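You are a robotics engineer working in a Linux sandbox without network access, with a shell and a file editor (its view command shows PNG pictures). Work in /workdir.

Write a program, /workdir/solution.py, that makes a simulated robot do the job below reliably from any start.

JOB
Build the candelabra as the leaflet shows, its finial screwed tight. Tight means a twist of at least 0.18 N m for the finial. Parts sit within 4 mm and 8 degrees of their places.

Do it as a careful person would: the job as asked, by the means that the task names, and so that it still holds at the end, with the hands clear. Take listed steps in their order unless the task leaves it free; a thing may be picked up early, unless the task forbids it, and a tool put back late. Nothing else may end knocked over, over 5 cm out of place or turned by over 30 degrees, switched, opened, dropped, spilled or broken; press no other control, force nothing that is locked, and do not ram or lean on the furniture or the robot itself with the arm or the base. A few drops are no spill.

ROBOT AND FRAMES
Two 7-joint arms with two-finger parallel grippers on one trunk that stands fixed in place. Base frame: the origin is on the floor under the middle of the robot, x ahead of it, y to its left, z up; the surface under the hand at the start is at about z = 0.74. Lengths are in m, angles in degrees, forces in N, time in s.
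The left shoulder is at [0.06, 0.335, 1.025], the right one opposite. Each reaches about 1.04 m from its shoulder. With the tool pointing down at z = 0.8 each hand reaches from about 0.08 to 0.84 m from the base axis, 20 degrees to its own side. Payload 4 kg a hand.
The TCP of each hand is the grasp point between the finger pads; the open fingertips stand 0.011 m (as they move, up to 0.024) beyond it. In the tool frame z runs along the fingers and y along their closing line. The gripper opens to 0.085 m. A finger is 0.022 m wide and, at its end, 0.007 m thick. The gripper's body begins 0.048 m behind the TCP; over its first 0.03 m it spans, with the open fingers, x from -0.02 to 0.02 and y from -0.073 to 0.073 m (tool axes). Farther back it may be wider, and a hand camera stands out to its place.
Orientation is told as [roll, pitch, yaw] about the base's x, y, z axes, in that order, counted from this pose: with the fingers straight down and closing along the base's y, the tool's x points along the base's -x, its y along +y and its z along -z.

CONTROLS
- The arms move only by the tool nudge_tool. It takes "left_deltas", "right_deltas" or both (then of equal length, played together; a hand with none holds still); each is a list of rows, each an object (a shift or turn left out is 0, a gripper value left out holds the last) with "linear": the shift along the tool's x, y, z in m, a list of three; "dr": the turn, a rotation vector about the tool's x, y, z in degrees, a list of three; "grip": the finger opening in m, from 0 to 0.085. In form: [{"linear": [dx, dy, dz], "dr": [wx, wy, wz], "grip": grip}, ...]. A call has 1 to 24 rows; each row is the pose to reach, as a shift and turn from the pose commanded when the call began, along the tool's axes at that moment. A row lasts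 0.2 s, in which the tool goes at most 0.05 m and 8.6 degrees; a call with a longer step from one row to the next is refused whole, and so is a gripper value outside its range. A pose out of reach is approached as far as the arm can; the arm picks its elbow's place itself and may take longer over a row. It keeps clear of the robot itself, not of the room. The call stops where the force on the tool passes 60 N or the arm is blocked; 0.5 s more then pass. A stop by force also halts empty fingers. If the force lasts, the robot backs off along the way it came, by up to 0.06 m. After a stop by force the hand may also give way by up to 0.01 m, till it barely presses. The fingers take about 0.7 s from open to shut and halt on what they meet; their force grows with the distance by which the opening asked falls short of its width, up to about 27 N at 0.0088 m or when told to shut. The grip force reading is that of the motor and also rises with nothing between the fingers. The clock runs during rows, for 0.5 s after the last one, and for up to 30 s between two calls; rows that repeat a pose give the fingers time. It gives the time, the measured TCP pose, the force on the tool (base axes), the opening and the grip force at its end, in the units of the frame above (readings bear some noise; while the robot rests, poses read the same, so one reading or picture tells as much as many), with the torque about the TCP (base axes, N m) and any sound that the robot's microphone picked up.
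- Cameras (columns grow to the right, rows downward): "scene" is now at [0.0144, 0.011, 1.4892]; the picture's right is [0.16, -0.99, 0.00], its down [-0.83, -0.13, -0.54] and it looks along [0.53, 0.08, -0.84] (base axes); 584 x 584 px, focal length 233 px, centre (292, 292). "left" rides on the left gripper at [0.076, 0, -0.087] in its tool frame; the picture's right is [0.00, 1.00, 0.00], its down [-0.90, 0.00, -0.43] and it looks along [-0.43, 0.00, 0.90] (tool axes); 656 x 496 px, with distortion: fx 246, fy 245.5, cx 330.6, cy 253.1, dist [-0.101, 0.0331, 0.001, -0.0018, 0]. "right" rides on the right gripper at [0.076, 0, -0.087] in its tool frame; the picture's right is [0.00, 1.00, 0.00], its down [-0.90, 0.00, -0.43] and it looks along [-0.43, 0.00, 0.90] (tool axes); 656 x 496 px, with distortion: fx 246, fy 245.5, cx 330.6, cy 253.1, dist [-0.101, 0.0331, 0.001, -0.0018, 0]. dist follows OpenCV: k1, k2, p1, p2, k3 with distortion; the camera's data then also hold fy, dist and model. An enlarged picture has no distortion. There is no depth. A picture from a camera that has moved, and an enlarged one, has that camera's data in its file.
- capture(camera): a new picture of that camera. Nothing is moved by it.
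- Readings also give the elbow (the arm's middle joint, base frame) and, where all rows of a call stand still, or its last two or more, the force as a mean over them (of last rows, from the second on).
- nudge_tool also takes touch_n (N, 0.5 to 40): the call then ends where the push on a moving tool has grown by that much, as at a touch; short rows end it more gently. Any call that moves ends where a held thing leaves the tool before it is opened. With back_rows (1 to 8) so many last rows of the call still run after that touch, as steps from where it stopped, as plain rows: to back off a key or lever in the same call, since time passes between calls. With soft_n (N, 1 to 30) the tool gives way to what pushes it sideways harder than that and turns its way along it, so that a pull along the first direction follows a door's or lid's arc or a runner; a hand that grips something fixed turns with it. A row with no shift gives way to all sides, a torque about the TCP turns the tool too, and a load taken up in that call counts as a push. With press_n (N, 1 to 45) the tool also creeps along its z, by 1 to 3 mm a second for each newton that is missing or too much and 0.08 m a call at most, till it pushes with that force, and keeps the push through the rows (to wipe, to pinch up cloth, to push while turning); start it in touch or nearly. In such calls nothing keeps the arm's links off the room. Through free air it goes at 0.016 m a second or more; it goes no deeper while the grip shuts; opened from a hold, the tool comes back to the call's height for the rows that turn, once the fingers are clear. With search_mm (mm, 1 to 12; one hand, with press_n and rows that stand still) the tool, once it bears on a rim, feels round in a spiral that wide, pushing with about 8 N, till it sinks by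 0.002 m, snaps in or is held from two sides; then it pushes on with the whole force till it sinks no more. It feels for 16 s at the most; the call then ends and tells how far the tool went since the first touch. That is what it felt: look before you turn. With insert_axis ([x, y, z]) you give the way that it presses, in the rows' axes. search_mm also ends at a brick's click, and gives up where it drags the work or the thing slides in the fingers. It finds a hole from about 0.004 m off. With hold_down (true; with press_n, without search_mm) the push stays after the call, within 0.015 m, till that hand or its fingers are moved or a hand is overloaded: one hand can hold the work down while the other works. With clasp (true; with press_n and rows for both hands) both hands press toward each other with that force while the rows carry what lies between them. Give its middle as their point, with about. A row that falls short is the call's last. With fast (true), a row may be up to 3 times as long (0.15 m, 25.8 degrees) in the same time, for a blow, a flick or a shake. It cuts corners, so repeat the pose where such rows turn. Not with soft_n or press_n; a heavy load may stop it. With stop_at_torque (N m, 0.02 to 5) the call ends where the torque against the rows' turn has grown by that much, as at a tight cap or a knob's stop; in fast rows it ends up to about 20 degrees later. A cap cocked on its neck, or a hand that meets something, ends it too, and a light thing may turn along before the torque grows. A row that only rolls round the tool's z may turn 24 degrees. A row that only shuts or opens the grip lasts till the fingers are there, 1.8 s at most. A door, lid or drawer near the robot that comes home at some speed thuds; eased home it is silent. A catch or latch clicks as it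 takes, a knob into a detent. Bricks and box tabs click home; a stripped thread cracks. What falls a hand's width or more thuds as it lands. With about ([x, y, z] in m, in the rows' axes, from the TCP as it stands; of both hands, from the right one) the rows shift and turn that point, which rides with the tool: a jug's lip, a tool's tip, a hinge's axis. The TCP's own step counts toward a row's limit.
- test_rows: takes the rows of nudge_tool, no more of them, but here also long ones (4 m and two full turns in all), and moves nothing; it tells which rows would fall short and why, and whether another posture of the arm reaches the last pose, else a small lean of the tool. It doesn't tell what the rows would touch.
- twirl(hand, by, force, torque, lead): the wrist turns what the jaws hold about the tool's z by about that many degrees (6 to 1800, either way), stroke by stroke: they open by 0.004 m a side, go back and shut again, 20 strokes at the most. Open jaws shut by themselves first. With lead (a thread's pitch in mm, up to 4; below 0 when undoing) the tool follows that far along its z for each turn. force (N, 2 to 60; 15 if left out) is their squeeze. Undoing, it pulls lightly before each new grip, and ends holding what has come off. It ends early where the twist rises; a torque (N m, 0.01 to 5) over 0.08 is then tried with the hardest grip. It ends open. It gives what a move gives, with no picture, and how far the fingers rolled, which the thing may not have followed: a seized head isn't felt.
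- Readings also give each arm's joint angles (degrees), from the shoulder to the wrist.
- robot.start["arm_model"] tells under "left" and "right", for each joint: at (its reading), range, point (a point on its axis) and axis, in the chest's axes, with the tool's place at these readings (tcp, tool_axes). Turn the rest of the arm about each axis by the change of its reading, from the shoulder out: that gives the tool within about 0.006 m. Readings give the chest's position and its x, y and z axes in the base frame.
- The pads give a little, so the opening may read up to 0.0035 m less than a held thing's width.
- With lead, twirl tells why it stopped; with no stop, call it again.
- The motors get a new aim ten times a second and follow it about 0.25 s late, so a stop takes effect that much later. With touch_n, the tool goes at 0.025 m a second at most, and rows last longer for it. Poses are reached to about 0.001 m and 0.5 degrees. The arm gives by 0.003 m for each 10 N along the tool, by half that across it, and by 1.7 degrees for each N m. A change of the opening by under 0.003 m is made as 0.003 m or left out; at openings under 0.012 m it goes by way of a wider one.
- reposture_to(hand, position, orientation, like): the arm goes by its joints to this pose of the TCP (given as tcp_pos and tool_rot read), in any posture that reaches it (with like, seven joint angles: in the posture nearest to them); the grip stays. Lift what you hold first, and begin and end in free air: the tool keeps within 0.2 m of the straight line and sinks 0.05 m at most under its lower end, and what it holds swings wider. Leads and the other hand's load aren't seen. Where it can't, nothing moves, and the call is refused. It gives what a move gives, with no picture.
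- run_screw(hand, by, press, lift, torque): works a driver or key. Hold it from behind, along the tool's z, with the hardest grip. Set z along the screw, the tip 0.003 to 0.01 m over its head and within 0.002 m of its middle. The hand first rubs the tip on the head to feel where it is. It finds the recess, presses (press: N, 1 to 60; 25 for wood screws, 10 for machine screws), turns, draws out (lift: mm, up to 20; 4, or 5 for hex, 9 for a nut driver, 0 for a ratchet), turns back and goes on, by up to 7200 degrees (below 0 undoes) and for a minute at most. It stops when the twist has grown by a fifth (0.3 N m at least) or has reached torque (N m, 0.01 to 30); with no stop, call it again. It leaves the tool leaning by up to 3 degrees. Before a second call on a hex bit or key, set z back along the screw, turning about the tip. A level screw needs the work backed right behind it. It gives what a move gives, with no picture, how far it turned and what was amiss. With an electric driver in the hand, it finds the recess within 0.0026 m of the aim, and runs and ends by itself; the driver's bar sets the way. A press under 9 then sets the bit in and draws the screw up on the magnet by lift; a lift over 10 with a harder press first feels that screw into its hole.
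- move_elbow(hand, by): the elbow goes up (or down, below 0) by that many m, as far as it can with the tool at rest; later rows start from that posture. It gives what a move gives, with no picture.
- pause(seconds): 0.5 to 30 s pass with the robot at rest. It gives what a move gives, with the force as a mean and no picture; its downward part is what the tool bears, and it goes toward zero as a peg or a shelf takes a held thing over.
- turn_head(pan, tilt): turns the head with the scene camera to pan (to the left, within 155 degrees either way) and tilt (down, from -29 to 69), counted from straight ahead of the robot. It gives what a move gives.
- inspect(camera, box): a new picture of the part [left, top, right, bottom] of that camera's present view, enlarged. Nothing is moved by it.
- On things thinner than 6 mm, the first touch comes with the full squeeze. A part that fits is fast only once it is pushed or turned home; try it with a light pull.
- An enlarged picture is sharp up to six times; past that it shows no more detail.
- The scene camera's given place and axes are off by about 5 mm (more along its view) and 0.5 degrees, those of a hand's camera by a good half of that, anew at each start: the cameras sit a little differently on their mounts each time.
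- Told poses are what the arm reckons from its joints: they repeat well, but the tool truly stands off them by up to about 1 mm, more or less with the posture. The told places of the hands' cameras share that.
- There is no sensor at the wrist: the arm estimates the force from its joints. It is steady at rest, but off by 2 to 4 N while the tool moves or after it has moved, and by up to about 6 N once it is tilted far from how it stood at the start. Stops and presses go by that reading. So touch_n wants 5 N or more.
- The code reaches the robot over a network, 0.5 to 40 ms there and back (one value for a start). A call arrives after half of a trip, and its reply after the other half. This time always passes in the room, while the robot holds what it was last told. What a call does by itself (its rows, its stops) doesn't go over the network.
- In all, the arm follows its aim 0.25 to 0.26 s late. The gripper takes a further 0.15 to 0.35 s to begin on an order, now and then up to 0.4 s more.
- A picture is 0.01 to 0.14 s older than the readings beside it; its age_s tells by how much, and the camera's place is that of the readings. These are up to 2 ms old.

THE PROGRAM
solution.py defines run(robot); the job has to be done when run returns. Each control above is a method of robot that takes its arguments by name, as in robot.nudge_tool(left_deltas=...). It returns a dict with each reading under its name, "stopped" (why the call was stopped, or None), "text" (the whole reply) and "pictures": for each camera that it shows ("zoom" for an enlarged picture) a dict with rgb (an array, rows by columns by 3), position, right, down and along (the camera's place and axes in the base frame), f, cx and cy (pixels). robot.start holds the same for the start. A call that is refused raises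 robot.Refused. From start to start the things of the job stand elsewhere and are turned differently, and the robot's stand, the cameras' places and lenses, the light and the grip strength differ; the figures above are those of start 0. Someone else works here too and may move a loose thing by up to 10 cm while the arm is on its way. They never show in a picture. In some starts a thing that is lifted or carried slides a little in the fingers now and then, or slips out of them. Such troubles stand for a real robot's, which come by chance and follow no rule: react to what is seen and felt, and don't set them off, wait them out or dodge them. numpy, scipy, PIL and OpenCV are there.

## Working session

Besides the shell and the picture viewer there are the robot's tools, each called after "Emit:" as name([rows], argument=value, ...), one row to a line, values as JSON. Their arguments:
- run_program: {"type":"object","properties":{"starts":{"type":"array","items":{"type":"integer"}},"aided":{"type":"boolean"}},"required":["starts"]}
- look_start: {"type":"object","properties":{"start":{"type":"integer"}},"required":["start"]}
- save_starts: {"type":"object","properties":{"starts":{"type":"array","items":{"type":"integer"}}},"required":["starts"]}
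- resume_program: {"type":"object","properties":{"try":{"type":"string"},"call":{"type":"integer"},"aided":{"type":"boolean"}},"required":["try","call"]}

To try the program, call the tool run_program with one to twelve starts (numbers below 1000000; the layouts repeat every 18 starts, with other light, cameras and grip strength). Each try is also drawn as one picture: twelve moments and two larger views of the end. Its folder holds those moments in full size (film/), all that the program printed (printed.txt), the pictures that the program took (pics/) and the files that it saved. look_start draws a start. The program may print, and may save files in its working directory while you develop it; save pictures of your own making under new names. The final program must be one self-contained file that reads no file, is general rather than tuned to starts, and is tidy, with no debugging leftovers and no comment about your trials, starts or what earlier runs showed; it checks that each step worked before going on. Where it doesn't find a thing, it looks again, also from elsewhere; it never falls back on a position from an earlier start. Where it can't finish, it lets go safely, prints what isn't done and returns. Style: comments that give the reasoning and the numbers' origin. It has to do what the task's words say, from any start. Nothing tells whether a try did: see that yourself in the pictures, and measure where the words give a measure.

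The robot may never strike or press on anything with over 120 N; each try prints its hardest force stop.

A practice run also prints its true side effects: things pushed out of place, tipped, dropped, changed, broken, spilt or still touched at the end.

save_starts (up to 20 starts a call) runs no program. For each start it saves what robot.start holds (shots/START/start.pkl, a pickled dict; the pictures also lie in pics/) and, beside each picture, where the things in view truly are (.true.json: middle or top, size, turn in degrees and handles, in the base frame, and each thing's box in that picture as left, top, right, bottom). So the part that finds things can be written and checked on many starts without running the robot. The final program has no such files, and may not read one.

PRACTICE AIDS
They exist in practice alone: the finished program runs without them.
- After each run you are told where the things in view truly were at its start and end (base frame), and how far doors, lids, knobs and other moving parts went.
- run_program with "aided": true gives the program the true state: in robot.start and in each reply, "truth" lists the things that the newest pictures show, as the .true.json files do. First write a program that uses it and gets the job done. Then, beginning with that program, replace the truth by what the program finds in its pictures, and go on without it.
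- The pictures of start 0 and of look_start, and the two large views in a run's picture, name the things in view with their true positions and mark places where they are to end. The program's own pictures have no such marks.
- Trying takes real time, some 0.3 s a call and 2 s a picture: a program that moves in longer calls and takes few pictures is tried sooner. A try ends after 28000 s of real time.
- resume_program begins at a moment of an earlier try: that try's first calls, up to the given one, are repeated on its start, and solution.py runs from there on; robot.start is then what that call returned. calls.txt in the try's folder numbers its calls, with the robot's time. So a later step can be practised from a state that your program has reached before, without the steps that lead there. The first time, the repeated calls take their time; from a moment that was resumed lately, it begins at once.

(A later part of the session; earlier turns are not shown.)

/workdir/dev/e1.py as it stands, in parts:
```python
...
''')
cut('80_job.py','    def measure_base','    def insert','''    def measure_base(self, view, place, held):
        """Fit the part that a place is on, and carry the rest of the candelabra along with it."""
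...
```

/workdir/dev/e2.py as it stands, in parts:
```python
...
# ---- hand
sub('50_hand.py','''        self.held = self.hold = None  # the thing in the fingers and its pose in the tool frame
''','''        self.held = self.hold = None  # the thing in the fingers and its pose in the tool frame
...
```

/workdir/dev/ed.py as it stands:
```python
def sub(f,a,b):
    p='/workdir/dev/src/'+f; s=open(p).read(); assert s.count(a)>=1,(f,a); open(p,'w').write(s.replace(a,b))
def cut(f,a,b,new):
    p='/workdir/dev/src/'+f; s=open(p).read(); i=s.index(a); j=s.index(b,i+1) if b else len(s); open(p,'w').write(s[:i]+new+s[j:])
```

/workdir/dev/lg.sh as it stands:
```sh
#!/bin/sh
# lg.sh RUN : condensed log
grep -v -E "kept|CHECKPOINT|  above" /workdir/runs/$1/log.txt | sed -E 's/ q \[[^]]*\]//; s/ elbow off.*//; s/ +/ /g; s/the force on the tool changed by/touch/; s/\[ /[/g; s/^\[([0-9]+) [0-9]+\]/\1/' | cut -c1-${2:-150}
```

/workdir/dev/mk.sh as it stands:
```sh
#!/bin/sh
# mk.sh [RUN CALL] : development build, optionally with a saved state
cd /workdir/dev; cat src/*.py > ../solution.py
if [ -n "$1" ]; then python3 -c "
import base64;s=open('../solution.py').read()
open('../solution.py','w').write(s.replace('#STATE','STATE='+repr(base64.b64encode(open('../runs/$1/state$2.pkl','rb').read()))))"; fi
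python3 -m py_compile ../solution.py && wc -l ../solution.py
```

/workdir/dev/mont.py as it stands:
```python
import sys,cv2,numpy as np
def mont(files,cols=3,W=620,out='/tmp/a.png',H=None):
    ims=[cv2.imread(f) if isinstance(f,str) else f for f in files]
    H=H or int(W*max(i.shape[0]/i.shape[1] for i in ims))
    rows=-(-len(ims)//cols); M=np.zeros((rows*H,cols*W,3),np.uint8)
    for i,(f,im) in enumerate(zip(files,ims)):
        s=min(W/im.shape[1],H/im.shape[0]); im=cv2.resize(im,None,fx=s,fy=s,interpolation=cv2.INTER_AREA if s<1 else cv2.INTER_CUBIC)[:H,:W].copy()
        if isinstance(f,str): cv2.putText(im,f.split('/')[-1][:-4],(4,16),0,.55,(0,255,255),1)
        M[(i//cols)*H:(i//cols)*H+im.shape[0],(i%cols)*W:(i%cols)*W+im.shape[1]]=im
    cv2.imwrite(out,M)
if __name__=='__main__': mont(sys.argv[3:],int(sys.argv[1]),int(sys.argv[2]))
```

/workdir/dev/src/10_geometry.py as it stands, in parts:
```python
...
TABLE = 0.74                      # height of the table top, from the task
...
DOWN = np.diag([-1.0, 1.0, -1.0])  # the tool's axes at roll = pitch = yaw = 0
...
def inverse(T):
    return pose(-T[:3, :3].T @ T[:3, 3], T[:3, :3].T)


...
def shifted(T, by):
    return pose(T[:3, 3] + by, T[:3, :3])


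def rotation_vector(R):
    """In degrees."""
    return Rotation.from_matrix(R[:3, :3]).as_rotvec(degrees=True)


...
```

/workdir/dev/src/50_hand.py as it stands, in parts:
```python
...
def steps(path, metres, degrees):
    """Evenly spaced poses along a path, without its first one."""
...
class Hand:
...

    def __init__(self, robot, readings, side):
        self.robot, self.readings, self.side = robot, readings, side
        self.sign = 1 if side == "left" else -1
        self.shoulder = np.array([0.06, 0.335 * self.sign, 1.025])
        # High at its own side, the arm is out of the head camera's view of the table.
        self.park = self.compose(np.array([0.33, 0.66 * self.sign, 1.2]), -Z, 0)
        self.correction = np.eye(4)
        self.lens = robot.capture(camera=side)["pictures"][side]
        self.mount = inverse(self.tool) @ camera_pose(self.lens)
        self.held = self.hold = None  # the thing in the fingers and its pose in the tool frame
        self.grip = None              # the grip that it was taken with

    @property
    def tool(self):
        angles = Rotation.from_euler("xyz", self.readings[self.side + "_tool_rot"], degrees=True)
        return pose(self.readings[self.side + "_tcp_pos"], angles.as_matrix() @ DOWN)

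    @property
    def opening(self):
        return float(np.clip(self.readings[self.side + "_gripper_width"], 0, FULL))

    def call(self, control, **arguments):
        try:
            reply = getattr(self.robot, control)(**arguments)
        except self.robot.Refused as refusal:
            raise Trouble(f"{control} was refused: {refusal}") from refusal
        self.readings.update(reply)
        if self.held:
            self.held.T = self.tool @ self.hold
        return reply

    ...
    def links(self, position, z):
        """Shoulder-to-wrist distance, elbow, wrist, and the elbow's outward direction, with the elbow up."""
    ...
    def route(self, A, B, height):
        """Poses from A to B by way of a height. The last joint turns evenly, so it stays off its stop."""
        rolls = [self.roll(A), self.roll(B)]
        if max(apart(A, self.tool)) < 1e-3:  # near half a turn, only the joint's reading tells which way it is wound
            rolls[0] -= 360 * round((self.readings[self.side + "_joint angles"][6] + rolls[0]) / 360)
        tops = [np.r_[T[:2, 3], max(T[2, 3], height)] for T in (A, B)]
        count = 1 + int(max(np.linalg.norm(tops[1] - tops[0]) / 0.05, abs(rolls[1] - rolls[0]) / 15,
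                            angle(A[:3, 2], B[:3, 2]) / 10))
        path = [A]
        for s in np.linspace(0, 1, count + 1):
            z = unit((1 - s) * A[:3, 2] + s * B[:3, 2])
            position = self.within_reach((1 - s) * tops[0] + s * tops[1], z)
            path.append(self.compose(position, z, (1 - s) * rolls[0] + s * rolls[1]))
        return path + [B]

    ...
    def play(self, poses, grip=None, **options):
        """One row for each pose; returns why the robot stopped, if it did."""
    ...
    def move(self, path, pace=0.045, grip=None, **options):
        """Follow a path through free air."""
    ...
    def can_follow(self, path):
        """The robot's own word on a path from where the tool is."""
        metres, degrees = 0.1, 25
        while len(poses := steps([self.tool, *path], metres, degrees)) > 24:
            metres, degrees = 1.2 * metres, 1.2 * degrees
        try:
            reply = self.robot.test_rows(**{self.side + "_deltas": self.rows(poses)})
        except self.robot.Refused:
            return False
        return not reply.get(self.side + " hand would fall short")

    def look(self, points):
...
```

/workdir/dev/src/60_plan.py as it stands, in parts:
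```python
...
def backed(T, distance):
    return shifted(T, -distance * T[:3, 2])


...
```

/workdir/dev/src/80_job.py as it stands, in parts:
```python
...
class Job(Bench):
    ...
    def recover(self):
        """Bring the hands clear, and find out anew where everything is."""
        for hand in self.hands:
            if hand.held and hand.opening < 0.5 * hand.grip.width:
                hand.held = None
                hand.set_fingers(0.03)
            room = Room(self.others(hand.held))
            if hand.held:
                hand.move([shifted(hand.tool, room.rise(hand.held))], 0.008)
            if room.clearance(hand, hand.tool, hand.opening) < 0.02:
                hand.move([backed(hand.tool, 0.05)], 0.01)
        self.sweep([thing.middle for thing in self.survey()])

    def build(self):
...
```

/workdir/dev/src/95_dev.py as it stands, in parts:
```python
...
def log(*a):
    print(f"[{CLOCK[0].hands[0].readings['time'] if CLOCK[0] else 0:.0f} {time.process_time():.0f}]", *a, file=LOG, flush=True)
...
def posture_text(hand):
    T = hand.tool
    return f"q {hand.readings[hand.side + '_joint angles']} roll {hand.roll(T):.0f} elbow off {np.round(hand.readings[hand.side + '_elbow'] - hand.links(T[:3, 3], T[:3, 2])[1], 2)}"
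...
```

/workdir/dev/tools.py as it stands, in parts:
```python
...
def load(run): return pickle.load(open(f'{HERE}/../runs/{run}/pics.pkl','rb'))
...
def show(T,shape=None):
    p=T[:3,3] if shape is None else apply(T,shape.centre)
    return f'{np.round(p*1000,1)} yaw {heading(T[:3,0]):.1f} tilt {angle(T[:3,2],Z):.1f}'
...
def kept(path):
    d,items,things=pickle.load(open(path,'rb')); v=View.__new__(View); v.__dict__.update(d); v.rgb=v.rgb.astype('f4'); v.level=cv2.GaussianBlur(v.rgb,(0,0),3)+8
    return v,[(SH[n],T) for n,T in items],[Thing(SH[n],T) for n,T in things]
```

```bash
cd /workdir/runs/012_start0; grep -E "gripped|lowered|miss|CHECK" log.txt | cut -c1-200 | tail -22 | head -14; tail -32 calls.txt | tr '\n' ';' | cut -c1-900; ls film
```

```text
[339 1] CHECKPOINT 105
[347 1]   gripped 0.0096 q [39.5, 38.4, -20.3, 110.1, 21.2, 33.7, 18.9] roll -28 elbow off [ 0.03  0.02 -0.  ]
[355 1]   lowered [-0.5  0.7 16.9] the force on the tool changed by [-0.6, 1.5, 3.3] q [19.9, 29.9, -17.5, 91.5, 11.7, 60.1, 28.8] roll -28 elbow off [0. 0. 0.]
[362 1] CHECKPOINT 122
[370 2]   gripped 0.0096 q [11.2, 58.9, -13.0, 59.7, 10.8, 60.6, 38.5] roll -38 elbow off [ 0.    0.01 -0.  ]
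[382 3]   lowered [-0.6 -1.  -0.6]  the force on the tool changed b [-1.1, -1.0, 2.8] q [37.3, 31.5, -0.5, 90.5, 0.7, 58.9, -57.5] roll 66 elbow off [-0.02 -0.03  0.  ]
[385 3] CHECKPOINT 138
[404 8]   gripped 0.0096 q [11.9, 42.5, 2.1, 95.5, -2.2, 44.4, -6.4] roll -22 elbow off [-0.01  0.05  0.01]
[410 8]   lowered [ 0.6  0.2 -0.9] None [-2.0, 1.9, 2.5] q [-1.4, 39.0, 5.3, 103.9, -6.5, 39.3, -4.1] roll -25 elbow off [0.   0.07 0.  ]
[412 8] CHECKPOINT 167
[425 12]   miss [-2.3 17.3  3.9] 177.7 q [34.0, 80.6, 119.0, 120.9, -64.9, 117.4, -175.4] roll 94 elbow off [ 0.23  0.32 -0.33]
[427 12]   miss [  65.1  293.7 -318.7] 133.1 q [33.5, 80.1, 119.0, 120.8, -64.5, 117.3, -175.3] roll 95 elbow off [ 0.23  0.32 -0.33]
[428 12]   miss [  62.9  290.5 -316.5] 132.1 q [33.0, 79.8, 119.3, 121.0, -64.0, 117.2, -175.4] roll 94 elbow off [ 0.24  0.31 -0.32]
[429 12]   miss [  61.2  287.4 -313.9] 131.3 q [32.5, 79.4, 119.5, 121.0, -63.5, 117.2, -175.5] roll 94 elbow off [ 0.24  0.31 -0.32]
162 406.7 s nudge_tool;163 406.8 s inspect;164 408.0 s nudge_tool;165 409.7 s nudge_tool;166 410.8 s nudge_tool;167 412.3 s nudge_tool;168 412.6 s test_rows;169 414.9 s nudge_tool;170 414.9 s inspect;171 415.3 s test_rows;172 415.6 s test_rows;173 415.9 s test_rows;174 416.1 s test_rows;175 416.4 s test_rows;176 416.6 s test_rows;177 416.8 s test_rows;178 417.2 s test_rows;179 417.5 s test_rows;180 417.6 s test_rows;181 418.2 s test_rows;182 418.5 s test_rows;183 418.7 s test_rows;184 423.7 s nudge_tool;185 424.9 s nudge_tool;186 426.4 s nudge_tool;187 427.2 s nudge_tool;188 428.0 s nudge_tool;189 428.7 s nudge_tool;190 429.5 s nudge_tool;191 430.2 s nudge_tool;192 431.0 s nudge_tool;193 431.8 s nudge_tool;
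00_339s.png
01_339s.png
02_358s.png
03_358s.png
04_378s.png
05_378s.png
06_400s.png
07_400s.png
08_424s.png
09_424s.png
10_432s.png
11_432s.png
```

View /workdir/runs/012_start0/film.png

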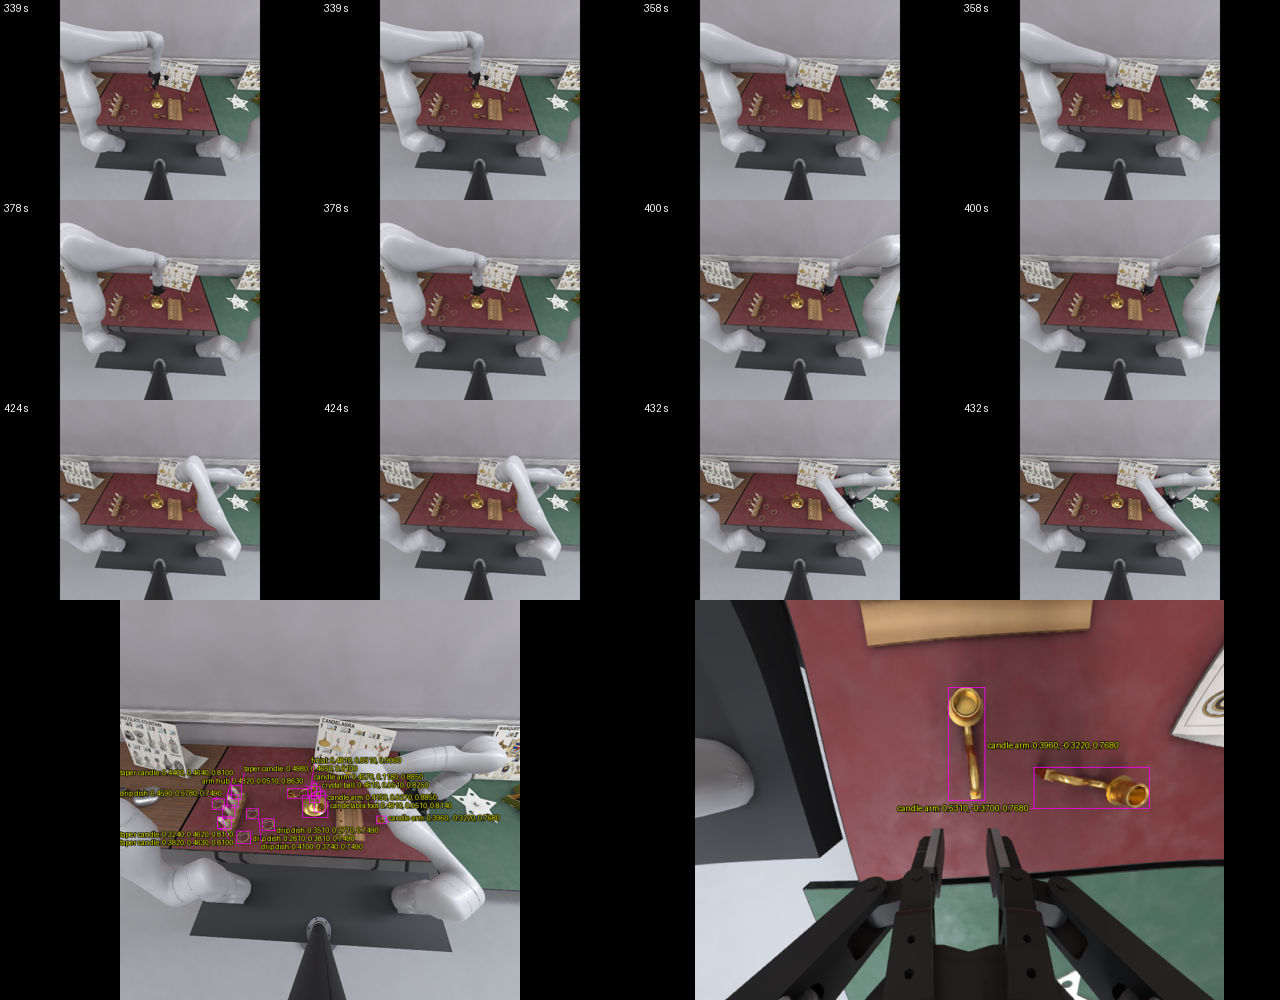

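```bash
cd /workdir/dev; cat > e4.py <<'E'
from ed import *
sub('50_hand.py','''round((self.readings[self.side + "_joint angles"][6] + rolls[0]) / 360)''','''round((self.sign * self.joints[6] + rolls[0]) / 360)''')
sub('50_hand.py','''    def call(self''','''    @property
    def joints(self):
        return self.readings[self.side + "_joint angles"]

    def call(self''')
sub('50_hand.py','''        return not reply.get(self.side + " hand would fall short")
''','''        if reply.get(self.side + " hand would fall short"): log("    why", len(poses), str(reply.get(self.side + " hand would fall short"))[:260])
        return not reply.get(self.side + " hand would fall short")

    def untangle(self):
        """If the robot has swung the elbow far from where it is reckoned with, rise and park by the joints."""
        elbow = self.links(self.tool[:3, 3], self.tool[:3, 2])[1]
        if np.linalg.norm(self.readings[self.side + "_elbow"] - elbow) > 0.2 or abs(self.joints[6]) > 174:
            log("  UNTANGLE", posture_text(self))
            self.play(steps([self.tool, shifted(self.tool, Z * max(0.01, TABLE + 0.4 - self.tool[2, 3]))], 0.03, 8))
            angles = Rotation.from_matrix(self.park[:3, :3] @ DOWN).as_euler("xyz", degrees=True)
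            self.call("reposture_to", hand=self.side, position=self.park[:3, 3].tolist(), orientation=angles.tolist(),
                      like=self.PARKED)
''')
sub('50_hand.py','''
    def __init__(self, robot, readings, side):''','''    PARKED = [-34, 18, 27, 58, -9, 105, 15]  # the joints' angles at the parking pose

    def __init__(self, robot, readings, side):''')
sub('80_job.py','''                hand.move([backed(hand.tool, 0.05)], 0.01)
''','''                hand.move([backed(hand.tool, 0.05)], 0.01)
            hand.untangle()
''')
E
python3 e4.py; ./mk.sh 012_start0 138; grep -h -A0 "left_joint" ../runs/009_start*/log.txt | head -3; python3 - <<'E'
import pickle
st=pickle.load(open('/workdir/runs/012_start0/state167.pkl','rb'))['readings']; print(st['left_joint angles'],st['left_tcp_pos'])
E
```

```text
1803 ../solution.py
left_joint angles: [2.1, 44.9, -57.2, 84.2, 38.2, 71.2, 174.2]
--
left_joint angles: [2.2, 46.3, -58.5, 83.3, 39.5, 73.1, 173.8]
[-29.0, 18.1, 35.2, 58.6, -10.8, 106.2, 17.2] [0.3321, 0.6586, 1.2005]
```

Emit:
resume_program(try="012_start0", call=138)

```text
start 0: the program ran to its end; ended at 754 s after 279 calls; force stops 0; side effects: cd dish2 is still touched; picture: runs/013_start0/film.png
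truly, at the start (base frame, m): candelabra foot middle [0.481, 0.051, 0.814], turned -47.0 degrees; crystal ball middle [0.274, 0.256, 0.765], turned 175.0 degrees; arm hub middle [0.487, 0.223, 0.753], turned 113.0 degrees; candle arm middle [0.396, -0.322, 0.768], turned 93.0 degrees; drip dish middle [0.281, 0.381, 0.749], turned -126.0 degrees; taper candle middle [0.324, 0.462, 0.81], turned -89.0 degrees; candle arm middle [0.309, 0.011, 0.768], turned 88.0 degrees; drip dish middle [0.351, 0.277, 0.749], turned -100.0 degrees; taper candle middle [0.382, 0.463, 0.81], turned -89.0 degrees; candle arm middle [0.562, -0.238, 0.768], turned 2.0 degrees; drip dish middle [0.459, 0.578, 0.749], turned 148.0 degrees; taper candle middle [0.44, 0.464, 0.81], turned -89.0 degrees; candle arm middle [0.66, 0.158, 0.768], turned 118.0 degrees; drip dish middle [0.41, 0.374, 0.749], turned -12.0 degrees; taper candle middle [0.498, 0.465, 0.81], turned -89.0 degrees; finial middle [0.6, 0.308, 0.753], turned -134.0 degrees
truly, at the end (base frame, m): candelabra foot middle [0.481, 0.052, 0.814], turned -47.0 degrees; crystal ball middle [0.481, 0.052, 0.825], turned -168.0 degrees; arm hub middle [0.482, 0.052, 0.863], turned 110.0 degrees; candle arm middle [0.605, -0.087, 0.753], turned 104.0 degrees; drip dish middle [0.377, 0.013, 0.899], turned -144.0 degrees; taper candle middle [0.324, 0.462, 0.81], turned -89.0 degrees; candle arm middle [0.457, 0.119, 0.885], turned 110.0 degrees; drip dish middle [0.443, 0.157, 0.899], turned -111.0 degrees; taper candle middle [0.382, 0.463, 0.81], turned -89.0 degrees; candle arm middle [0.549, 0.076, 0.885], turned 20.0 degrees; drip dish middle [0.327, 0.659, 1.203], turned 178.0 degrees; taper candle middle [0.44,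 0.464, 0.81], turned -89.0 degrees; candle arm middle [0.414, 0.027, 0.885], turned -160.0 degrees; drip dish middle [0.586, 0.09, 0.899], turned -33.0 degrees; taper candle middle [0.498, 0.465, 0.81], turned -89.0 degrees; finial middle [0.481, 0.052, 0.906], turned 51.0 degrees
built 11
```

```bash
cd /workdir; dev/lg.sh 013_start0 230 | head -130
```

```text
385 why 16 row 8, 9, 10, 11, 12, 13, 14 (row 8: joint 7 at its end (1 is at the shoulder); short by 0.005 m and 39.0 degrees; another posture of the arm reaches the last pose)
385 rejected left True
385 why 16 row 8, 9, 10, 11, 12, 13, 14 (row 8: joint 7 at its end (1 is at the shoulder); short by 0.005 m and 39.0 degrees; another posture of the arm reaches the last pose)
385 rejected left True
385 why 22 row 8, 9, 10, 11 (row 8: joint 7 at its end (1 is at the shoulder); short by 0.006 m and 34.0 degrees; another posture of the arm reaches the last pose)
385 rejected left True
385 why 22 row 8, 9, 10, 11 (row 8: joint 7 at its end (1 is at the shoulder); short by 0.005 m and 35.0 degrees; another posture of the arm reaches the last pose)
385 rejected left True
385 why 15 row 13, 14, 15 (row 13: joint 6, 7 at its end (1 is at the shoulder); short by 0.018 m and 4.0 degrees; no clear posture reaches the last pose from here; it does with the tool turned by [-14.0, -5.0, 0.0] degrees about 
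385 rejected right True
385 why 17 row 15, 16, 17 (row 15: the arm would meet the other arm; short by 0.056 m and 6.0 degrees; no clear posture reaches the last pose from here; it does with the tool turned by [-27.0, -10.0, -10.0] degrees about the base 
385 rejected right True
385 why 12 row 8, 9, 10, 11, 12 (row 8: joint 7 at its end (1 is at the shoulder); short by 0.004 m and 32.0 degrees; another posture of the arm reaches the last pose)
385 rejected left True
385 why 12 row 8, 9, 10, 11, 12 (row 8: joint 7 at its end (1 is at the shoulder); short by 0.004 m and 38.0 degrees; another posture of the arm reaches the last pose)
385 rejected left True
385 why 11 row 8, 9, 10, 11 (row 8: joint 7 at its end (1 is at the shoulder); short by 0.004 m and 29.0 degrees; another posture of the arm reaches the last pose)
385 rejected left True
385 plan arm right tilt 3 2 roll -21 -26 open 0.028 0.028 cost 1.29 to [0.479 -0.356 0.741] False rise 0.008
396 locate arm [-2.4 0.7 2. ] at [0.5616 -0.2377 0.7686] tilt 2.4 q 0.73 merit 0.59
396 why 21 row 9, 10, 11, 12, 13, 14, 15, 16, 17, 18, 19, 20, 21 (row 9: joint 6 at its end (1 is at the shoulder); short by 0.05 m and 249.0 degrees; another posture of the arm reaches the last pose)
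396 rejected left True
396 why 20 row 8, 9, 10, 11, 12, 13, 14, 15, 16, 17, 18, 19, 20 (row 8: joint 6, 7 at its end (1 is at the shoulder); short by 0.017 m and 55.0 degrees; another posture of the arm reaches the last pose)
396 rejected left True
396 why 22 row 7, 8, 9, 10, 11, 12, 13, 14, 15, 16, 17 (row 7: joint 6, 7 at its end (1 is at the shoulder); short by 0.016 m and 50.0 degrees; another posture of the arm reaches the last pose)
396 rejected left True
396 why 22 row 7, 8, 9, 10, 11, 12, 13, 14, 15, 16, 17 (row 7: joint 6, 7 at its end (1 is at the shoulder); short by 0.016 m and 50.0 degrees; another posture of the arm reaches the last pose)
396 rejected left True
396 plan arm right tilt 2 2 roll -22 -26 open 0.028 0.028 cost 1.0 to [0.479 -0.356 0.741] False rise 0.008
404 gripped 0.01 roll -22
407 in hand arm [0.1 0.8 -0.1] 1.4 q 0.72
410 lowered [0.6 -0.1 -0.5] None [-2.5, 1.6, 2.2] roll -24
412 plan arm right tilt 2 0 roll -115 65 open 0.028 0.028 cost 0.75 to [0.49 0.032 0.856] True rise 0.008
415 locate arm [0. 0.8 -2.4] at [0.3959 -0.321 0.7665] tilt 1.5 q 0.61 merit 0.52
415 why 10 row 9, 10 (row 9: joint 6, 7 at its end (1 is at the shoulder); short by 0.01 m and 65.0 degrees; another posture of the arm reaches the last pose)
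415 rejected right True
415 why 10 row 9, 10 (row 9: joint 6, 7 at its end (1 is at the shoulder); short by 0.01 m and 66.0 degrees; another posture of the arm reaches the last pose)
415 rejected right True
415 why 20 row 12, 13, 14, 15, 16, 17, 18, 19, 20 (row 12: the arm would meet the other arm; short by 0.004 m and 0.0 degrees; another posture of the arm reaches the last pose)
415 rejected left True
415 why 11 row 10, 11 (row 10: joint 6, 7 at its end (1 is at the shoulder); short by 0.012 m and 63.0 degrees; another posture of the arm reaches the last pose)
415 rejected right True
415 why 13 row 12, 13 (row 12: joint 6, 7 at its end (1 is at the shoulder); short by 0.009 m and 68.0 degrees; another posture of the arm reaches the last pose)
415 rejected right True
415 why 11 row 10, 11 (row 10: joint 6, 7 at its end (1 is at the shoulder); short by 0.012 m and 63.0 degrees; another posture of the arm reaches the last pose)
415 rejected right True
415 why 19 row 11, 13, 14, 15, 16, 17, 18, 19 (row 11: the arm would meet the other arm; short by 0.009 m and 0.0 degrees; another posture of the arm reaches the last pose)
415 rejected left True
415 why 17 row 12, 13, 14, 15, 16 (row 12: joint 6, 7 at its end (1 is at the shoulder); short by 0.007 m and 56.0 degrees; another posture of the arm reaches the last pose)
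415 rejected right True
415 why 17 row 12, 13, 14, 15 (row 12: joint 6, 7 at its end (1 is at the shoulder); short by 0.007 m and 46.0 degrees; another posture of the arm reaches the last pose)
415 rejected right True
415 why 13 row 12, 13 (row 12: joint 6, 7 at its end (1 is at the shoulder); short by 0.009 m and 68.0 degrees; another posture of the arm reaches the last pose)
415 rejected right True
415 why 17 row 12, 13, 14, 15, 16 (row 12: joint 6, 7 at its end (1 is at the shoulder); short by 0.007 m and 57.0 degrees; another posture of the arm reaches the last pose)
415 rejected right True
415 why 17 row 12, 13, 14, 15 (row 12: joint 6, 7 at its end (1 is at the shoulder); short by 0.006 m and 46.0 degrees; another posture of the arm reaches the last pose)
415 rejected right True
415 plan arm right tilt 19 18 roll -59 -45 open 0.028 0.028 cost 0.92 to [0.396 -0.376 0.741] False rise 0.008
419 locate arm [-0.3 -0. 0.4] at [0.3956 -0.321 0.767 ] tilt 2.8 q 0.61 merit 0.51
419 why 11 row 10, 11 (row 10: joint 6, 7 at its end (1 is at the shoulder); short by 0.008 m and 60.0 degrees; another posture of the arm reaches the last pose)
419 rejected right True
419 why 11 row 10, 11 (row 10: joint 6, 7 at its end (1 is at the shoulder); short by 0.008 m and 61.0 degrees; another posture of the arm reaches the last pose)
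419 rejected right True
419 why 11 row 10, 11 (row 10: joint 7 at its end (1 is at the shoulder); short by 0.011 m and 60.0 degrees; another posture of the arm reaches the last pose)
419 rejected right True
419 why 20 row 18, 19, 20 (row 18: joint 6, 7 at its end (1 is at the shoulder); short by 0.013 m and 48.0 degrees; another posture of the arm reaches the last pose)
419 rejected left True
419 why 11 row 10, 11 (row 10: joint 7 at its end (1 is at the shoulder); short by 0.012 m and 60.0 degrees; another posture of the arm reaches the last pose)
419 rejected right True
419 why 19 row 17, 18, 19 (row 17: joint 6, 7 at its end (1 is at the shoulder); short by 0.015 m and 52.0 degrees; another posture of the arm reaches the last pose)
419 rejected left True
419 why 14 row 13, 14 (row 13: joint 6, 7 at its end (1 is at the shoulder); short by 0.008 m and 60.0 degrees; another posture of the arm reaches the last pose)
419 rejected right True
419 why 16 row 11, 12, 13, 14 (row 11: joint 6, 7 at its end (1 is at the shoulder); short by 0.006 m and 44.0 degrees; another posture of the arm reaches the last pose)
419 rejected right True
419 why 17 row 12, 13, 14, 15, 16 (row 12: joint 6, 7 at its end (1 is at the shoulder); short by 0.007 m and 56.0 degrees; another posture of the arm reaches the last pose)
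419 rejected right True
419 why 14 row 13, 14 (row 13: joint 6, 7 at its end (1 is at the shoulder); short by 0.008 m and 60.0 degrees; another posture of the arm reaches the last pose)
419 rejected right True
419 why 17 row 12, 13, 14, 15, 16 (row 12: joint 6, 7 at its end (1 is at the shoulder); short by 0.008 m and 57.0 degrees; another posture of the arm reaches the last pose)
419 rejected right True
419 why 16 row 11, 12, 13, 14 (row 11: joint 6, 7 at its end (1 is at the shoulder); short by 0.006 m and 44.0 degrees; another posture of the arm reaches the last pose)
419 rejected right True
419 plan arm right tilt 17 18 roll -62 -45 open 0.028 0.028 cost 0.9 to [0.396 -0.376 0.741] False rise 0.008
427 gripped 0.01 roll -61
430 in hand arm [-0.3 1.3 -0.7] 0.6 q 0.66
433 lowered [-0.2 0.7 -1.2] None [0.2, 1.9, 0.3] roll -43
436 plan arm right tilt 2 0 roll -92 65 open 0.028 0.028 cost 0.8 to [0.49 0.032 0.856] True rise 0.008
438 locate arm [0.2 0.3 -1.9] at [0.3699 -0.3289 0.7662] tilt 2.0 q 0.62 merit 0.48
438 plan arm right tilt 2 0 roll -92 65 open 0.028 0.028 cost 0.76 to [0.49 0.032 0.856] True rise 0.008
443 gripped 0.0096 roll -92
450 in hand arm [0.8 -0.2 0.4] 0.2 q 0.61
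450 base hub [-1.8 -0.8 0. ] 0.7 at [0.4811 0.0507 0.85 ] q 0.57
454 lowered [0.3 0.7 16.5] the force on the tool changed b [-1.8, 1.4, 1.0] roll 66
457 PRESSED [1.2 0.8 15.8] None
461 PRESSED [1.8 0.8 15.1] None
462 correcting [-1.1 -0.6 -5.5] 0.5
464 in hand arm [0.6 -0.7 -0.3] 2.1 q 0.62
464 base hub [0. 0.1 0. ] 0.2 at [0.4811 0.0508 0.85 ] q 0.52
468 lowered [0.5 -0.3 15.5] the force on the tool changed b [0.8, 0.6, 0.0] roll 64
471 PRESSED [0.9 0.3 15.1] None
475 PRESSED [1.2 0.3 14.7] None
476 correcting [-0.9 -0.8 -7.7] 0.7
480 in hand arm [4.6 0.2 -6.4] 5.3 q 0.69
482 lowered [0.8 0.6 0.1] None [-0.6, 1.4, 3.6] roll -11
486 plan arm right tilt 2 0 roll -15 66 open 0.028 0.028 cost 0.71 to [0.488 0.031 0.856] True rise 0.008
487 locate arm [0.7 0.3 -3.2] at [0.3714 -0.3291 0.7663] tilt 2.0 q 0.64 merit 0.51
487 plan arm right tilt 2 0 roll -16 66 open 0.028 0.028 cost 0.75 to [0.488 0.031 0.856] True rise 0.008
492 gripped 0.0096 roll -15
497 in hand arm [0.9 0.1 -0.5] 1.4 q 0.62
497 base hub [0.6 1.7 -0. ] 2.1 at [0.4817 0.0525 0.85 ] q 0.57
501 lowered [0.9 -0.5 16.6] the force on the tool changed b [-1.2, -0.5, 2.1] roll 63
504 PRESSED [0.9 -0.4 16.4] None
520 FELT [5.8 -10.9 3.6] None
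524 PRESSED [5.8 -11.6 1.6] None
528 correcting [-0.5 1.9 -4.3] 0.7
528 seated arm [-0. 1.5 0. ] 1.7 q 0.08
528 NOT SEATED
528 plan arm right tilt 2 0 roll 154 153 open 0.028 0.028 cost 1.93 to [0.501 0.059 0.856] True rise 0.008
531 locate arm [0.4 -0.5 -2.7] at [0.531 -0.3705 0.766 ] tilt 2.1 q 0.67 merit 0.53
531 plan arm right tilt 2 0 roll 153 153 open 0.028 0.028 cost 1.66 to [0.501 0.059 0.856] True rise 0.008
537 gripped 0.01 roll 153
542 in hand arm [0.1 1.4 -1.6] 1.1 q 0.59
542 base hub [-0.4 -0.5 -0. ] 1.7 at [0.4813 0.052 0.85 ] q 0.46
548 lowered [-0.2 0. -0.2] None [-0.1, 1.8, 1.3] roll 154
550 seated arm [-1.1 -0.5 -0.5] 0.5 q 0.58
550 plan dish right tilt 0 2 roll 107 100 open 0.077 0.077 cost 0.45 to [0.516 -0.053 0.889] True rise 0.008
555 locate dish [-2.1 -0. 0.9] at [0.3497 0.2771 0.7494] tilt 0.4 q 0.79 merit 0.75
555 plan dish right tilt 0 0 roll 113 114 open 0.077 0.077 cost 0.12 to [0.443 0.157 0.89 ] True rise 0.008
```

```bash
cd /workdir; dev/lg.sh 013_start0 170 | grep -v -E "why|rejected" | awk '$1>555' | grep -v -E "gripped|plan .* True" | head -70; grep -E "kept" runs/013_start0/log.txt | awk '{print $1,$4,$5}' | tr '\n' ' ' | cut -c1-1200
```

```text
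566 in hand dish [-0.3 0.2 0.5] 0.5 q 0.72
566 base arm [-0.4 -0.1 0.7] 0.7 at [0.4741 0.0707 0.8555] q 0.61
571 lowered [-0.1 0.7 -0.6] None [-1.0, 0.3, 2.9] roll 113
574 seated dish [0.2 0.5 -0. ] 0.7 q 0.81
574 plan dish right tilt 30 30 roll 114 87 open 0.077 0.077 cost 1.61 to [0.45 0.27 0.74] False rise 0.008
584 locate block [0.1 -3.2 1. ] at [0.4091 0.4615 0.7575] tilt 0.1 q 0.9 merit 0.61
584 locate candle [24.8 36.7 -1.9] at [0.4043 0.5 0.8101] tilt 0.1 q 0.66 merit 0.26
584 locate dish [-0.5 -1.9 0.6] at [0.4085 0.3738 0.7493] tilt 0.5 q 0.77 merit 0.67
591 locate block [1.2 2. -1.1] at [0.4104 0.4636 0.7564] tilt 0.2 q 0.89 merit 0.6
591 locate candle [2. 0.2 0.5] at [0.4395 0.4647 0.8126] tilt 0.2 q 0.91 merit 0.18
591 locate dish [0.8 0.5 -0.1] at [0.4093 0.3743 0.7491] tilt 0.5 q 0.69 merit 0.64
604 in hand dish [-0.7 -0.4 0.1] 0.5 q 0.77
604 base arm [0.3 0.3 0.3] 0.3 at [0.4998 0.059 0.8554] q 0.64
610 lowered [0.4 -0.2 -0.6] None [-1.1, 2.7, 5.0] roll 63
612 seated dish [-0.2 0.7 -0.3] 0.9 q 0.81
616 locate block [0.5 -0.6 1.5] at [0.4108 0.4629 0.7578] tilt 0.3 q 0.86 merit 0.43
616 locate candle [2. -0.9 16.2] at [0.3235 0.461 0.8282] tilt 1.0 q 0.72 merit 0.22
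616 locate dish [1.4 -0.9 0.4] at [0.2812 0.3815 0.7492] tilt 0.3 q 0.72 merit 0.63
629 in hand dish [-0. -0.6 0.6] 0.4 q 0.78
629 base arm [-0.5 0.7 0.4] 0.3 at [0.4624 0.0451 0.8555] q 0.58
634 lowered [-0.5 -0.5 -1. ] None [0.7, 2.0, 3.0] roll 99
637 seated dish [0.1 0.2 -0.8] 1.3 q 0.78
645 locate block [0.8 1.3 -0.8] at [0.4117 0.4643 0.7571] tilt 0.2 q 0.83 merit 0.42
645 locate candle [-21.3 -17.7 3.9] at [0.383 0.4823 0.814 ] tilt 0.2 q 0.34 merit 0.01
645 locate dish [1.6 -3.5 0.6] at [0.4602 0.5781 0.7492] tilt 0.1 q 0.86 merit 0.81
658 correcting [-3.2 0.5 1.4] 0.4
659 in hand dish [-0.3 0.2 0.7] 0.2 q 0.73
659 base arm [1.5 -1.6 -0.9] 1.9 at [0.4893 0.0324 0.8547] q 0.13
659 TROUBLE the arm isn't where it was
668 found leaflet [([0.817, -0.149, 0.872], 0.46)]
668 found rack [([0.412, -0.135, 0.754], 0.67)]
668 found block [([0.409, 0.465, 0.756], 0.52)]
668 foot still? [0.3 -0.9 0. ] 0.72
668 found candle [([0.322, 0.462, 0.812], 0), ([0.38, 0.463, 0.812], 0), ([0.438, 0.465, 0.812], 0), ([0.496, 0.466, 0.812], 0)]
677 in hand dish [-0. -0.2 -2.6] 0.3 q 0.74
677 base arm [-0.8 -2.1 -1.3] 1.5 at [0.4871 0.0319 0.8543] q 0.13
677 TROUBLE the arm isn't where it was
683 correcting [0.1 2. -2.6] 0.2
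685 found leaflet [([0.817, -0.149, 0.872], 0.46)]
685 found rack [([0.412, -0.135, 0.754], 0.67)]
685 found block [([0.409, 0.465, 0.756], 0.51)]
685 foot still? [0.3 -0.9 0. ] 0.72
685 found candle [([0.322, 0.462, 0.812], 0), ([0.38, 0.463, 0.812], 0), ([0.438, 0.465, 0.812], 0), ([0.496, 0.466, 0.812], 0)]
693 correcting [2.5 1. -2.1] 0.4
694 in hand dish [-0.4 0.1 -8.4] 0.5 q 0.75
694 SLID 8.4 0.5
695 in hand dish [0.1 -0.2 -0.4] 0.3 q 0.71
695 base arm [1.6 -1.3 -0.8] 1.6 at [0.4894 0.0327 0.8549] q 0.12
695 TROUBLE the arm isn't where it was
703 found leaflet [([0.817, -0.149, 0.872], 0.46)]
703 found rack [([0.412, -0.135, 0.754], 0.66)]
703 found block [([0.409, 0.465, 0.756], 0.51)]
703 foot still? [0.3 -0.9 0. ] 0.72
703 found candle [([0.322, 0.462, 0.812], 0), ([0.38, 0.463, 0.812], 0), ([0.438, 0.465, 0.812], 0), ([0.496, 0.466, 0.812], 0)]
712 in hand dish [0.2 0.1 0.3] 0.1 q 0.7
712 base arm [1.9 -1.8 -0.4] 1.0 at [0.4897 0.0322 0.8552] q 0.12
712 TROUBLE the arm isn't where it was
719 correcting [2.5 -0.7 2.4] 0.3
722 found leaflet [([0.817, -0.149, 0.872], 0.46)]
722 found rack [([0.412, -0.135, 0.754], 0.67)]
722 found block [([0.409, 0.465, 0.757], 0.51)]
722 foot still? [0.3 -1. 0. ] 0.72
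722 found candle [([0.322, 0.462, 0.812], 0), ([0.38, 0.463, 0.812], 0), ([0.438, 0.464, 0.812], 0), ([0.496, 0.466, 0.812], 0)]
730 correcting [2.8 -0.3 1.3] 0.4
730 in hand dish [0. 0.2 -0.3] 0.1 q 0.7
730 base arm [1.3 -0.7 0.1] 0.9 at [0.4891 0.0333 0.8558] q 0.14
730 TROUBLE the arm isn't where it was
739 found leaflet [([0.817, -0.149, 0.872], 0.46)]
739 found rack [([0.412, -0.135, 0.754], 0.67)]
739 found block [([0.409, 0.465, 0.756], 0.51)]
[396 1 look_arm [407 2 down_arm [415 3 look_arm [419 4 look_arm [430 5 down_arm [438 6 look_arm [450 7 over_hub [464 8 over_hub [480 9 down_arm [487 10 look_arm [497 11 over_hub [528 12 seated_arm [531 13 look_arm [542 14 over_hub [550 15 seated_arm [555 16 look_dish [566 17 over_arm [574 18 seated_dish [584 19 look_dish [591 20 look_dish [604 21 over_arm [612 22 seated_dish [616 23 look_dish [629 24 over_arm [637 25 seated_dish [645 26 look_dish [659 27 over_arm [668 28 head [677 29 over_arm [685 30 head [695 31 over_arm [703 32 head [712 33 over_arm [722 34 head [730 35 over_arm [739 36 head [749 37 over_arm 
```

```bash
cd /workdir/runs/013_start0; python3 ../../dev/mont.py 3 620 k007*.jpg k008*.jpg k011*.jpg k012*.jpg k019*.jpg k021*.jpg
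```

```text
(no output)
```

View /tmp/a.png

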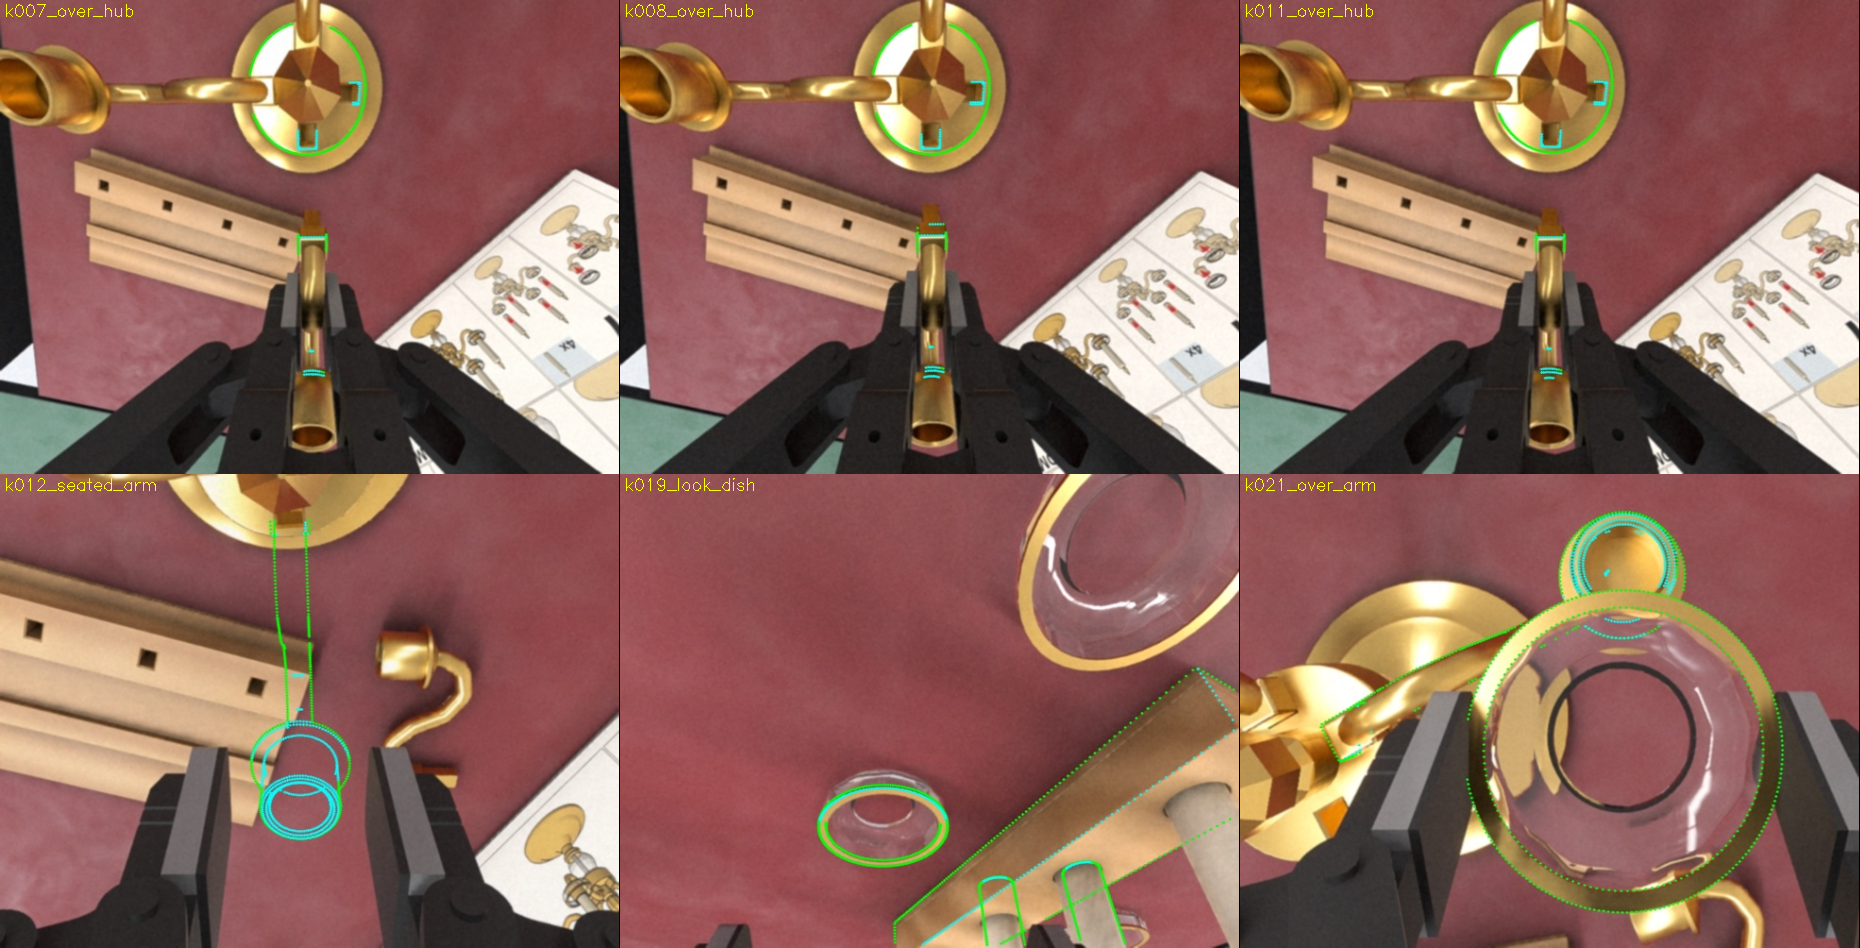

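```bash
cd /workdir; python3 -c "
import json;d=json.load(open('shots/0/pics/000_scene.true.json'));print([x for x in (d if isinstance(d,list) else d['things']) if 'arm' in x['name']][:2])" | cut -c1-900; awk '$2>448 && $2<470' runs/013_start0/calls.txt | tr '\n' ';'; cd dev; cat > t13.py <<'E'
from tools import *
for k in ('007','008','011','014'):
    v,it,things=kept(glob.glob(f'../runs/013_start0/k{k}*.pkl')[0])
    hold=inverse(v.tool)@it[1][1]
    print(k,'hub',show(it[0][1]),'hold',np.round(hold[:3,3]*1e3,1),np.round(rotation_vector(hold[:3,:3]@np.diag([-1,1,-1])),1))
for k in ('024','025','026','029','030','031','032'):
    v,it,things=kept(glob.glob(f'../runs/009_start0/k{k}*.pkl')[0])
    hold=inverse(v.tool)@it[1][1]
    print(k,'hub',show(it[0][1]),'hold',np.round(hold[:3,3]*1e3,1),np.round(rotation_vector(hold[:3,:3]@np.diag([-1,1,-1])),1))
E
python3 t13.py
```

```text
[{'name': 'arm hub', 'centre': [0.487, 0.223, 0.753], 'size': [0.06, 0.06, 0.026], 'yaw': 113.0, 'tilt': 0, 'foot_top_z': [0.74, 0.766], 'box': [246, 276, 263, 292]}, {'name': 'candle arm', 'centre': [0.396, -0.322, 0.768], 'size': [0.115, 0.036, 0.06], 'yaw': 93.0, 'tilt': 3, 'foot_top_z': [0.735, 0.8], 'box': [389, 317, 424, 331]}]
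221 449.5 s nudge_tool;222 450.2 s nudge_tool;223 450.3 s inspect;224 451.7 s nudge_tool;225 453.6 s nudge_tool;226 457.2 s nudge_tool;227 460.7 s nudge_tool;228 461.8 s nudge_tool;229 462.5 s nudge_tool;230 462.7 s test_rows;231 463.6 s nudge_tool;232 463.6 s inspect;233 465.5 s nudge_tool;234 467.6 s nudge_tool;007 hub [481.1  50.7 850. ] yaw 20.5 tilt 0.0 hold [23.3 -0.2 53.4] [-0.3  0.1 -0.2]
008 hub [481.1  50.8 850. ] yaw 20.7 tilt 0.0 hold [23.9 -0.8 53.1] [ 0.3  2.1 -0.2]
011 hub [481.7  52.5 850. ] yaw 18.6 tilt 0.0 hold [23.2  0.1 52.7] [-0.4  1.4 -0.1]
014 hub [481.3  52.  850. ] yaw 20.3 tilt 0.0 hold [23.6  1.4 51.9] [-0.9  1.   0.3]
024 hub [482.4  50.3 846.4] yaw 20.2 tilt 0.6 hold [22.9 -0.2 51.6] [0.  1.1 0. ]
025 hub [482.5  50.4 846.4] yaw 20.1 tilt 0.6 hold [22.9 -0.3 51.4] [0.1 1.2 0. ]
026 hub [482.9  50.7 846.7] yaw 20.2 tilt 0.6 hold [22.9 -0.6 51.9] [ 0.1  1.1 -0.1]
029 hub [483.4  50.8 845.9] yaw 19.9 tilt 0.6 hold [23.3  1.3 52.4] [-0.8  0.7  0. ]
030 hub [483.3  50.3 845.7] yaw 20.1 tilt 0.6 hold [22.6  1.6 52.8] [-0.7  0.5  0. ]
031 hub [483.2  50.2 845.9] yaw 20.0 tilt 0.6 hold [22.5  1.3 52.9] [-0.5  0.7 -0. ]
032 hub [483.3  50.4 845.9] yaw 20.2 tilt 0.6 hold [23.9  1.2 52. ] [-0.4  2.7  0.1]
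```

```bash
cd /workdir; cat > solution.py <<'E'
import numpy as np,cv2
def run(robot):
    f=open('log.txt','w')
    def truth(r):
        for t in r.get('truth',[]):
            if t['name'] in('candle arm','arm hub') and t['centre'][2]>.8 and t['centre'][1]<.06 and t['centre'][0]>.45: print('   ',t['name'],t['centre'],t['yaw'],t['tilt'],file=f)
    def go(name,rows,**k):
        r=robot.nudge_tool(right_deltas=rows,**k)
        print(name,r['right_tcp_pos'],r['right_tool_rot'],r['right_wrist_force'],r['right_ft_torque'],r['right_gripper_width'],(r['stopped'] or '')[30:80],file=f,flush=True)
        return r
    def pic(n):
        r=robot.inspect(camera='scene',box=[268,255,328,315]); truth(r); cv2.imwrite(n+'_s.jpg',r['pictures']['zoom']['rgb'][:,:,::-1])
        r=robot.inspect(camera='right',box=[270,220,390,340]); cv2.imwrite(n+'_r.jpg',r['pictures']['zoom']['rgb'][:,:,::-1])
    Z=[{'linear':[0,0,0]}]
    go('still',Z); pic('a')
    tip=[.0233,0,.0534]
    for ax in (2,1,0):
        rows=[]
        for a in (1.5,3,1.5,0,-1.5,-3,-1.5,0,0):
            d=[0,0,0]; d[ax]=a; rows.append({'dr':d})
        go(f'wiggle{ax}',rows,press_n=6,about=tip); pic('w%d'%ax)
    for wrap in (0,1):
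        rows=[{'dr':[0,0,(a+180)%360-180 if wrap else a]} for a in range(25,226,25)]
        print(wrap,robot.test_rows(right_deltas=rows)['text'][:400],file=f)
E
```

```text
(no output)
```

Emit:
resume_program(try="013_start0", call=225, aided=true)

```text
start 0: the program ran to its end; ended at 462 s after 14 calls; force stops 0; side effects: cd arm0 is still touched; picture: runs/014_start0/film.png
truly, at the start (base frame, m): candelabra foot middle [0.481, 0.051, 0.814], turned -47.0 degrees; crystal ball middle [0.274, 0.256, 0.765], turned 175.0 degrees; arm hub middle [0.487, 0.223, 0.753], turned 113.0 degrees; candle arm middle [0.396, -0.322, 0.768], turned 93.0 degrees; drip dish middle [0.281, 0.381, 0.749], turned -126.0 degrees; taper candle middle [0.324, 0.462, 0.81], turned -89.0 degrees; candle arm middle [0.309, 0.011, 0.768], turned 88.0 degrees; drip dish middle [0.351, 0.277, 0.749], turned -100.0 degrees; taper candle middle [0.382, 0.463, 0.81], turned -89.0 degrees; candle arm middle [0.562, -0.238, 0.768], turned 2.0 degrees; drip dish middle [0.459, 0.578, 0.749], turned 148.0 degrees; taper candle middle [0.44, 0.464, 0.81], turned -89.0 degrees; candle arm middle [0.66, 0.158, 0.768], turned 118.0 degrees; drip dish middle [0.41, 0.374, 0.749], turned -12.0 degrees; taper candle middle [0.498, 0.465, 0.81], turned -89.0 degrees; finial middle [0.6, 0.308, 0.753], turned -134.0 degrees
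truly, at the end (base frame, m): candelabra foot middle [0.481, 0.051, 0.814], turned -47.0 degrees; crystal ball middle [0.481, 0.051, 0.825], turned -168.0 degrees; arm hub middle [0.482, 0.051, 0.863], turned 110.0 degrees; candle arm middle [0.507, -0.015, 0.885], turned -70.0 degrees; drip dish middle [0.281, 0.381, 0.749], turned -126.0 degrees; taper candle middle [0.324, 0.462, 0.81], turned -89.0 degrees; candle arm middle [0.457, 0.118, 0.885], turned 110.0 degrees; drip dish middle [0.351, 0.277, 0.749], turned -100.0 degrees; taper candle middle [0.382, 0.463, 0.81], turned -89.0 degrees; candle arm middle [0.53, -0.37, 0.768], turned -14.0 degrees; drip dish middle [0.459, 0.578, 0.749], turned 148.0 degrees; taper candle middle [0.44, 0.464, 0.81], turned -89.0 degrees; candle arm middle [0.415, 0.026, 0.885], turned -160.0 degrees; drip dish middle [0.41, 0.374, 0.749], turned -12.0 degrees; taper candle middle [0.498, 0.465, 0.81], turned -89.0 degrees; finial middle [0.481, 0.051, 0.906], turned 51.0 degrees
```

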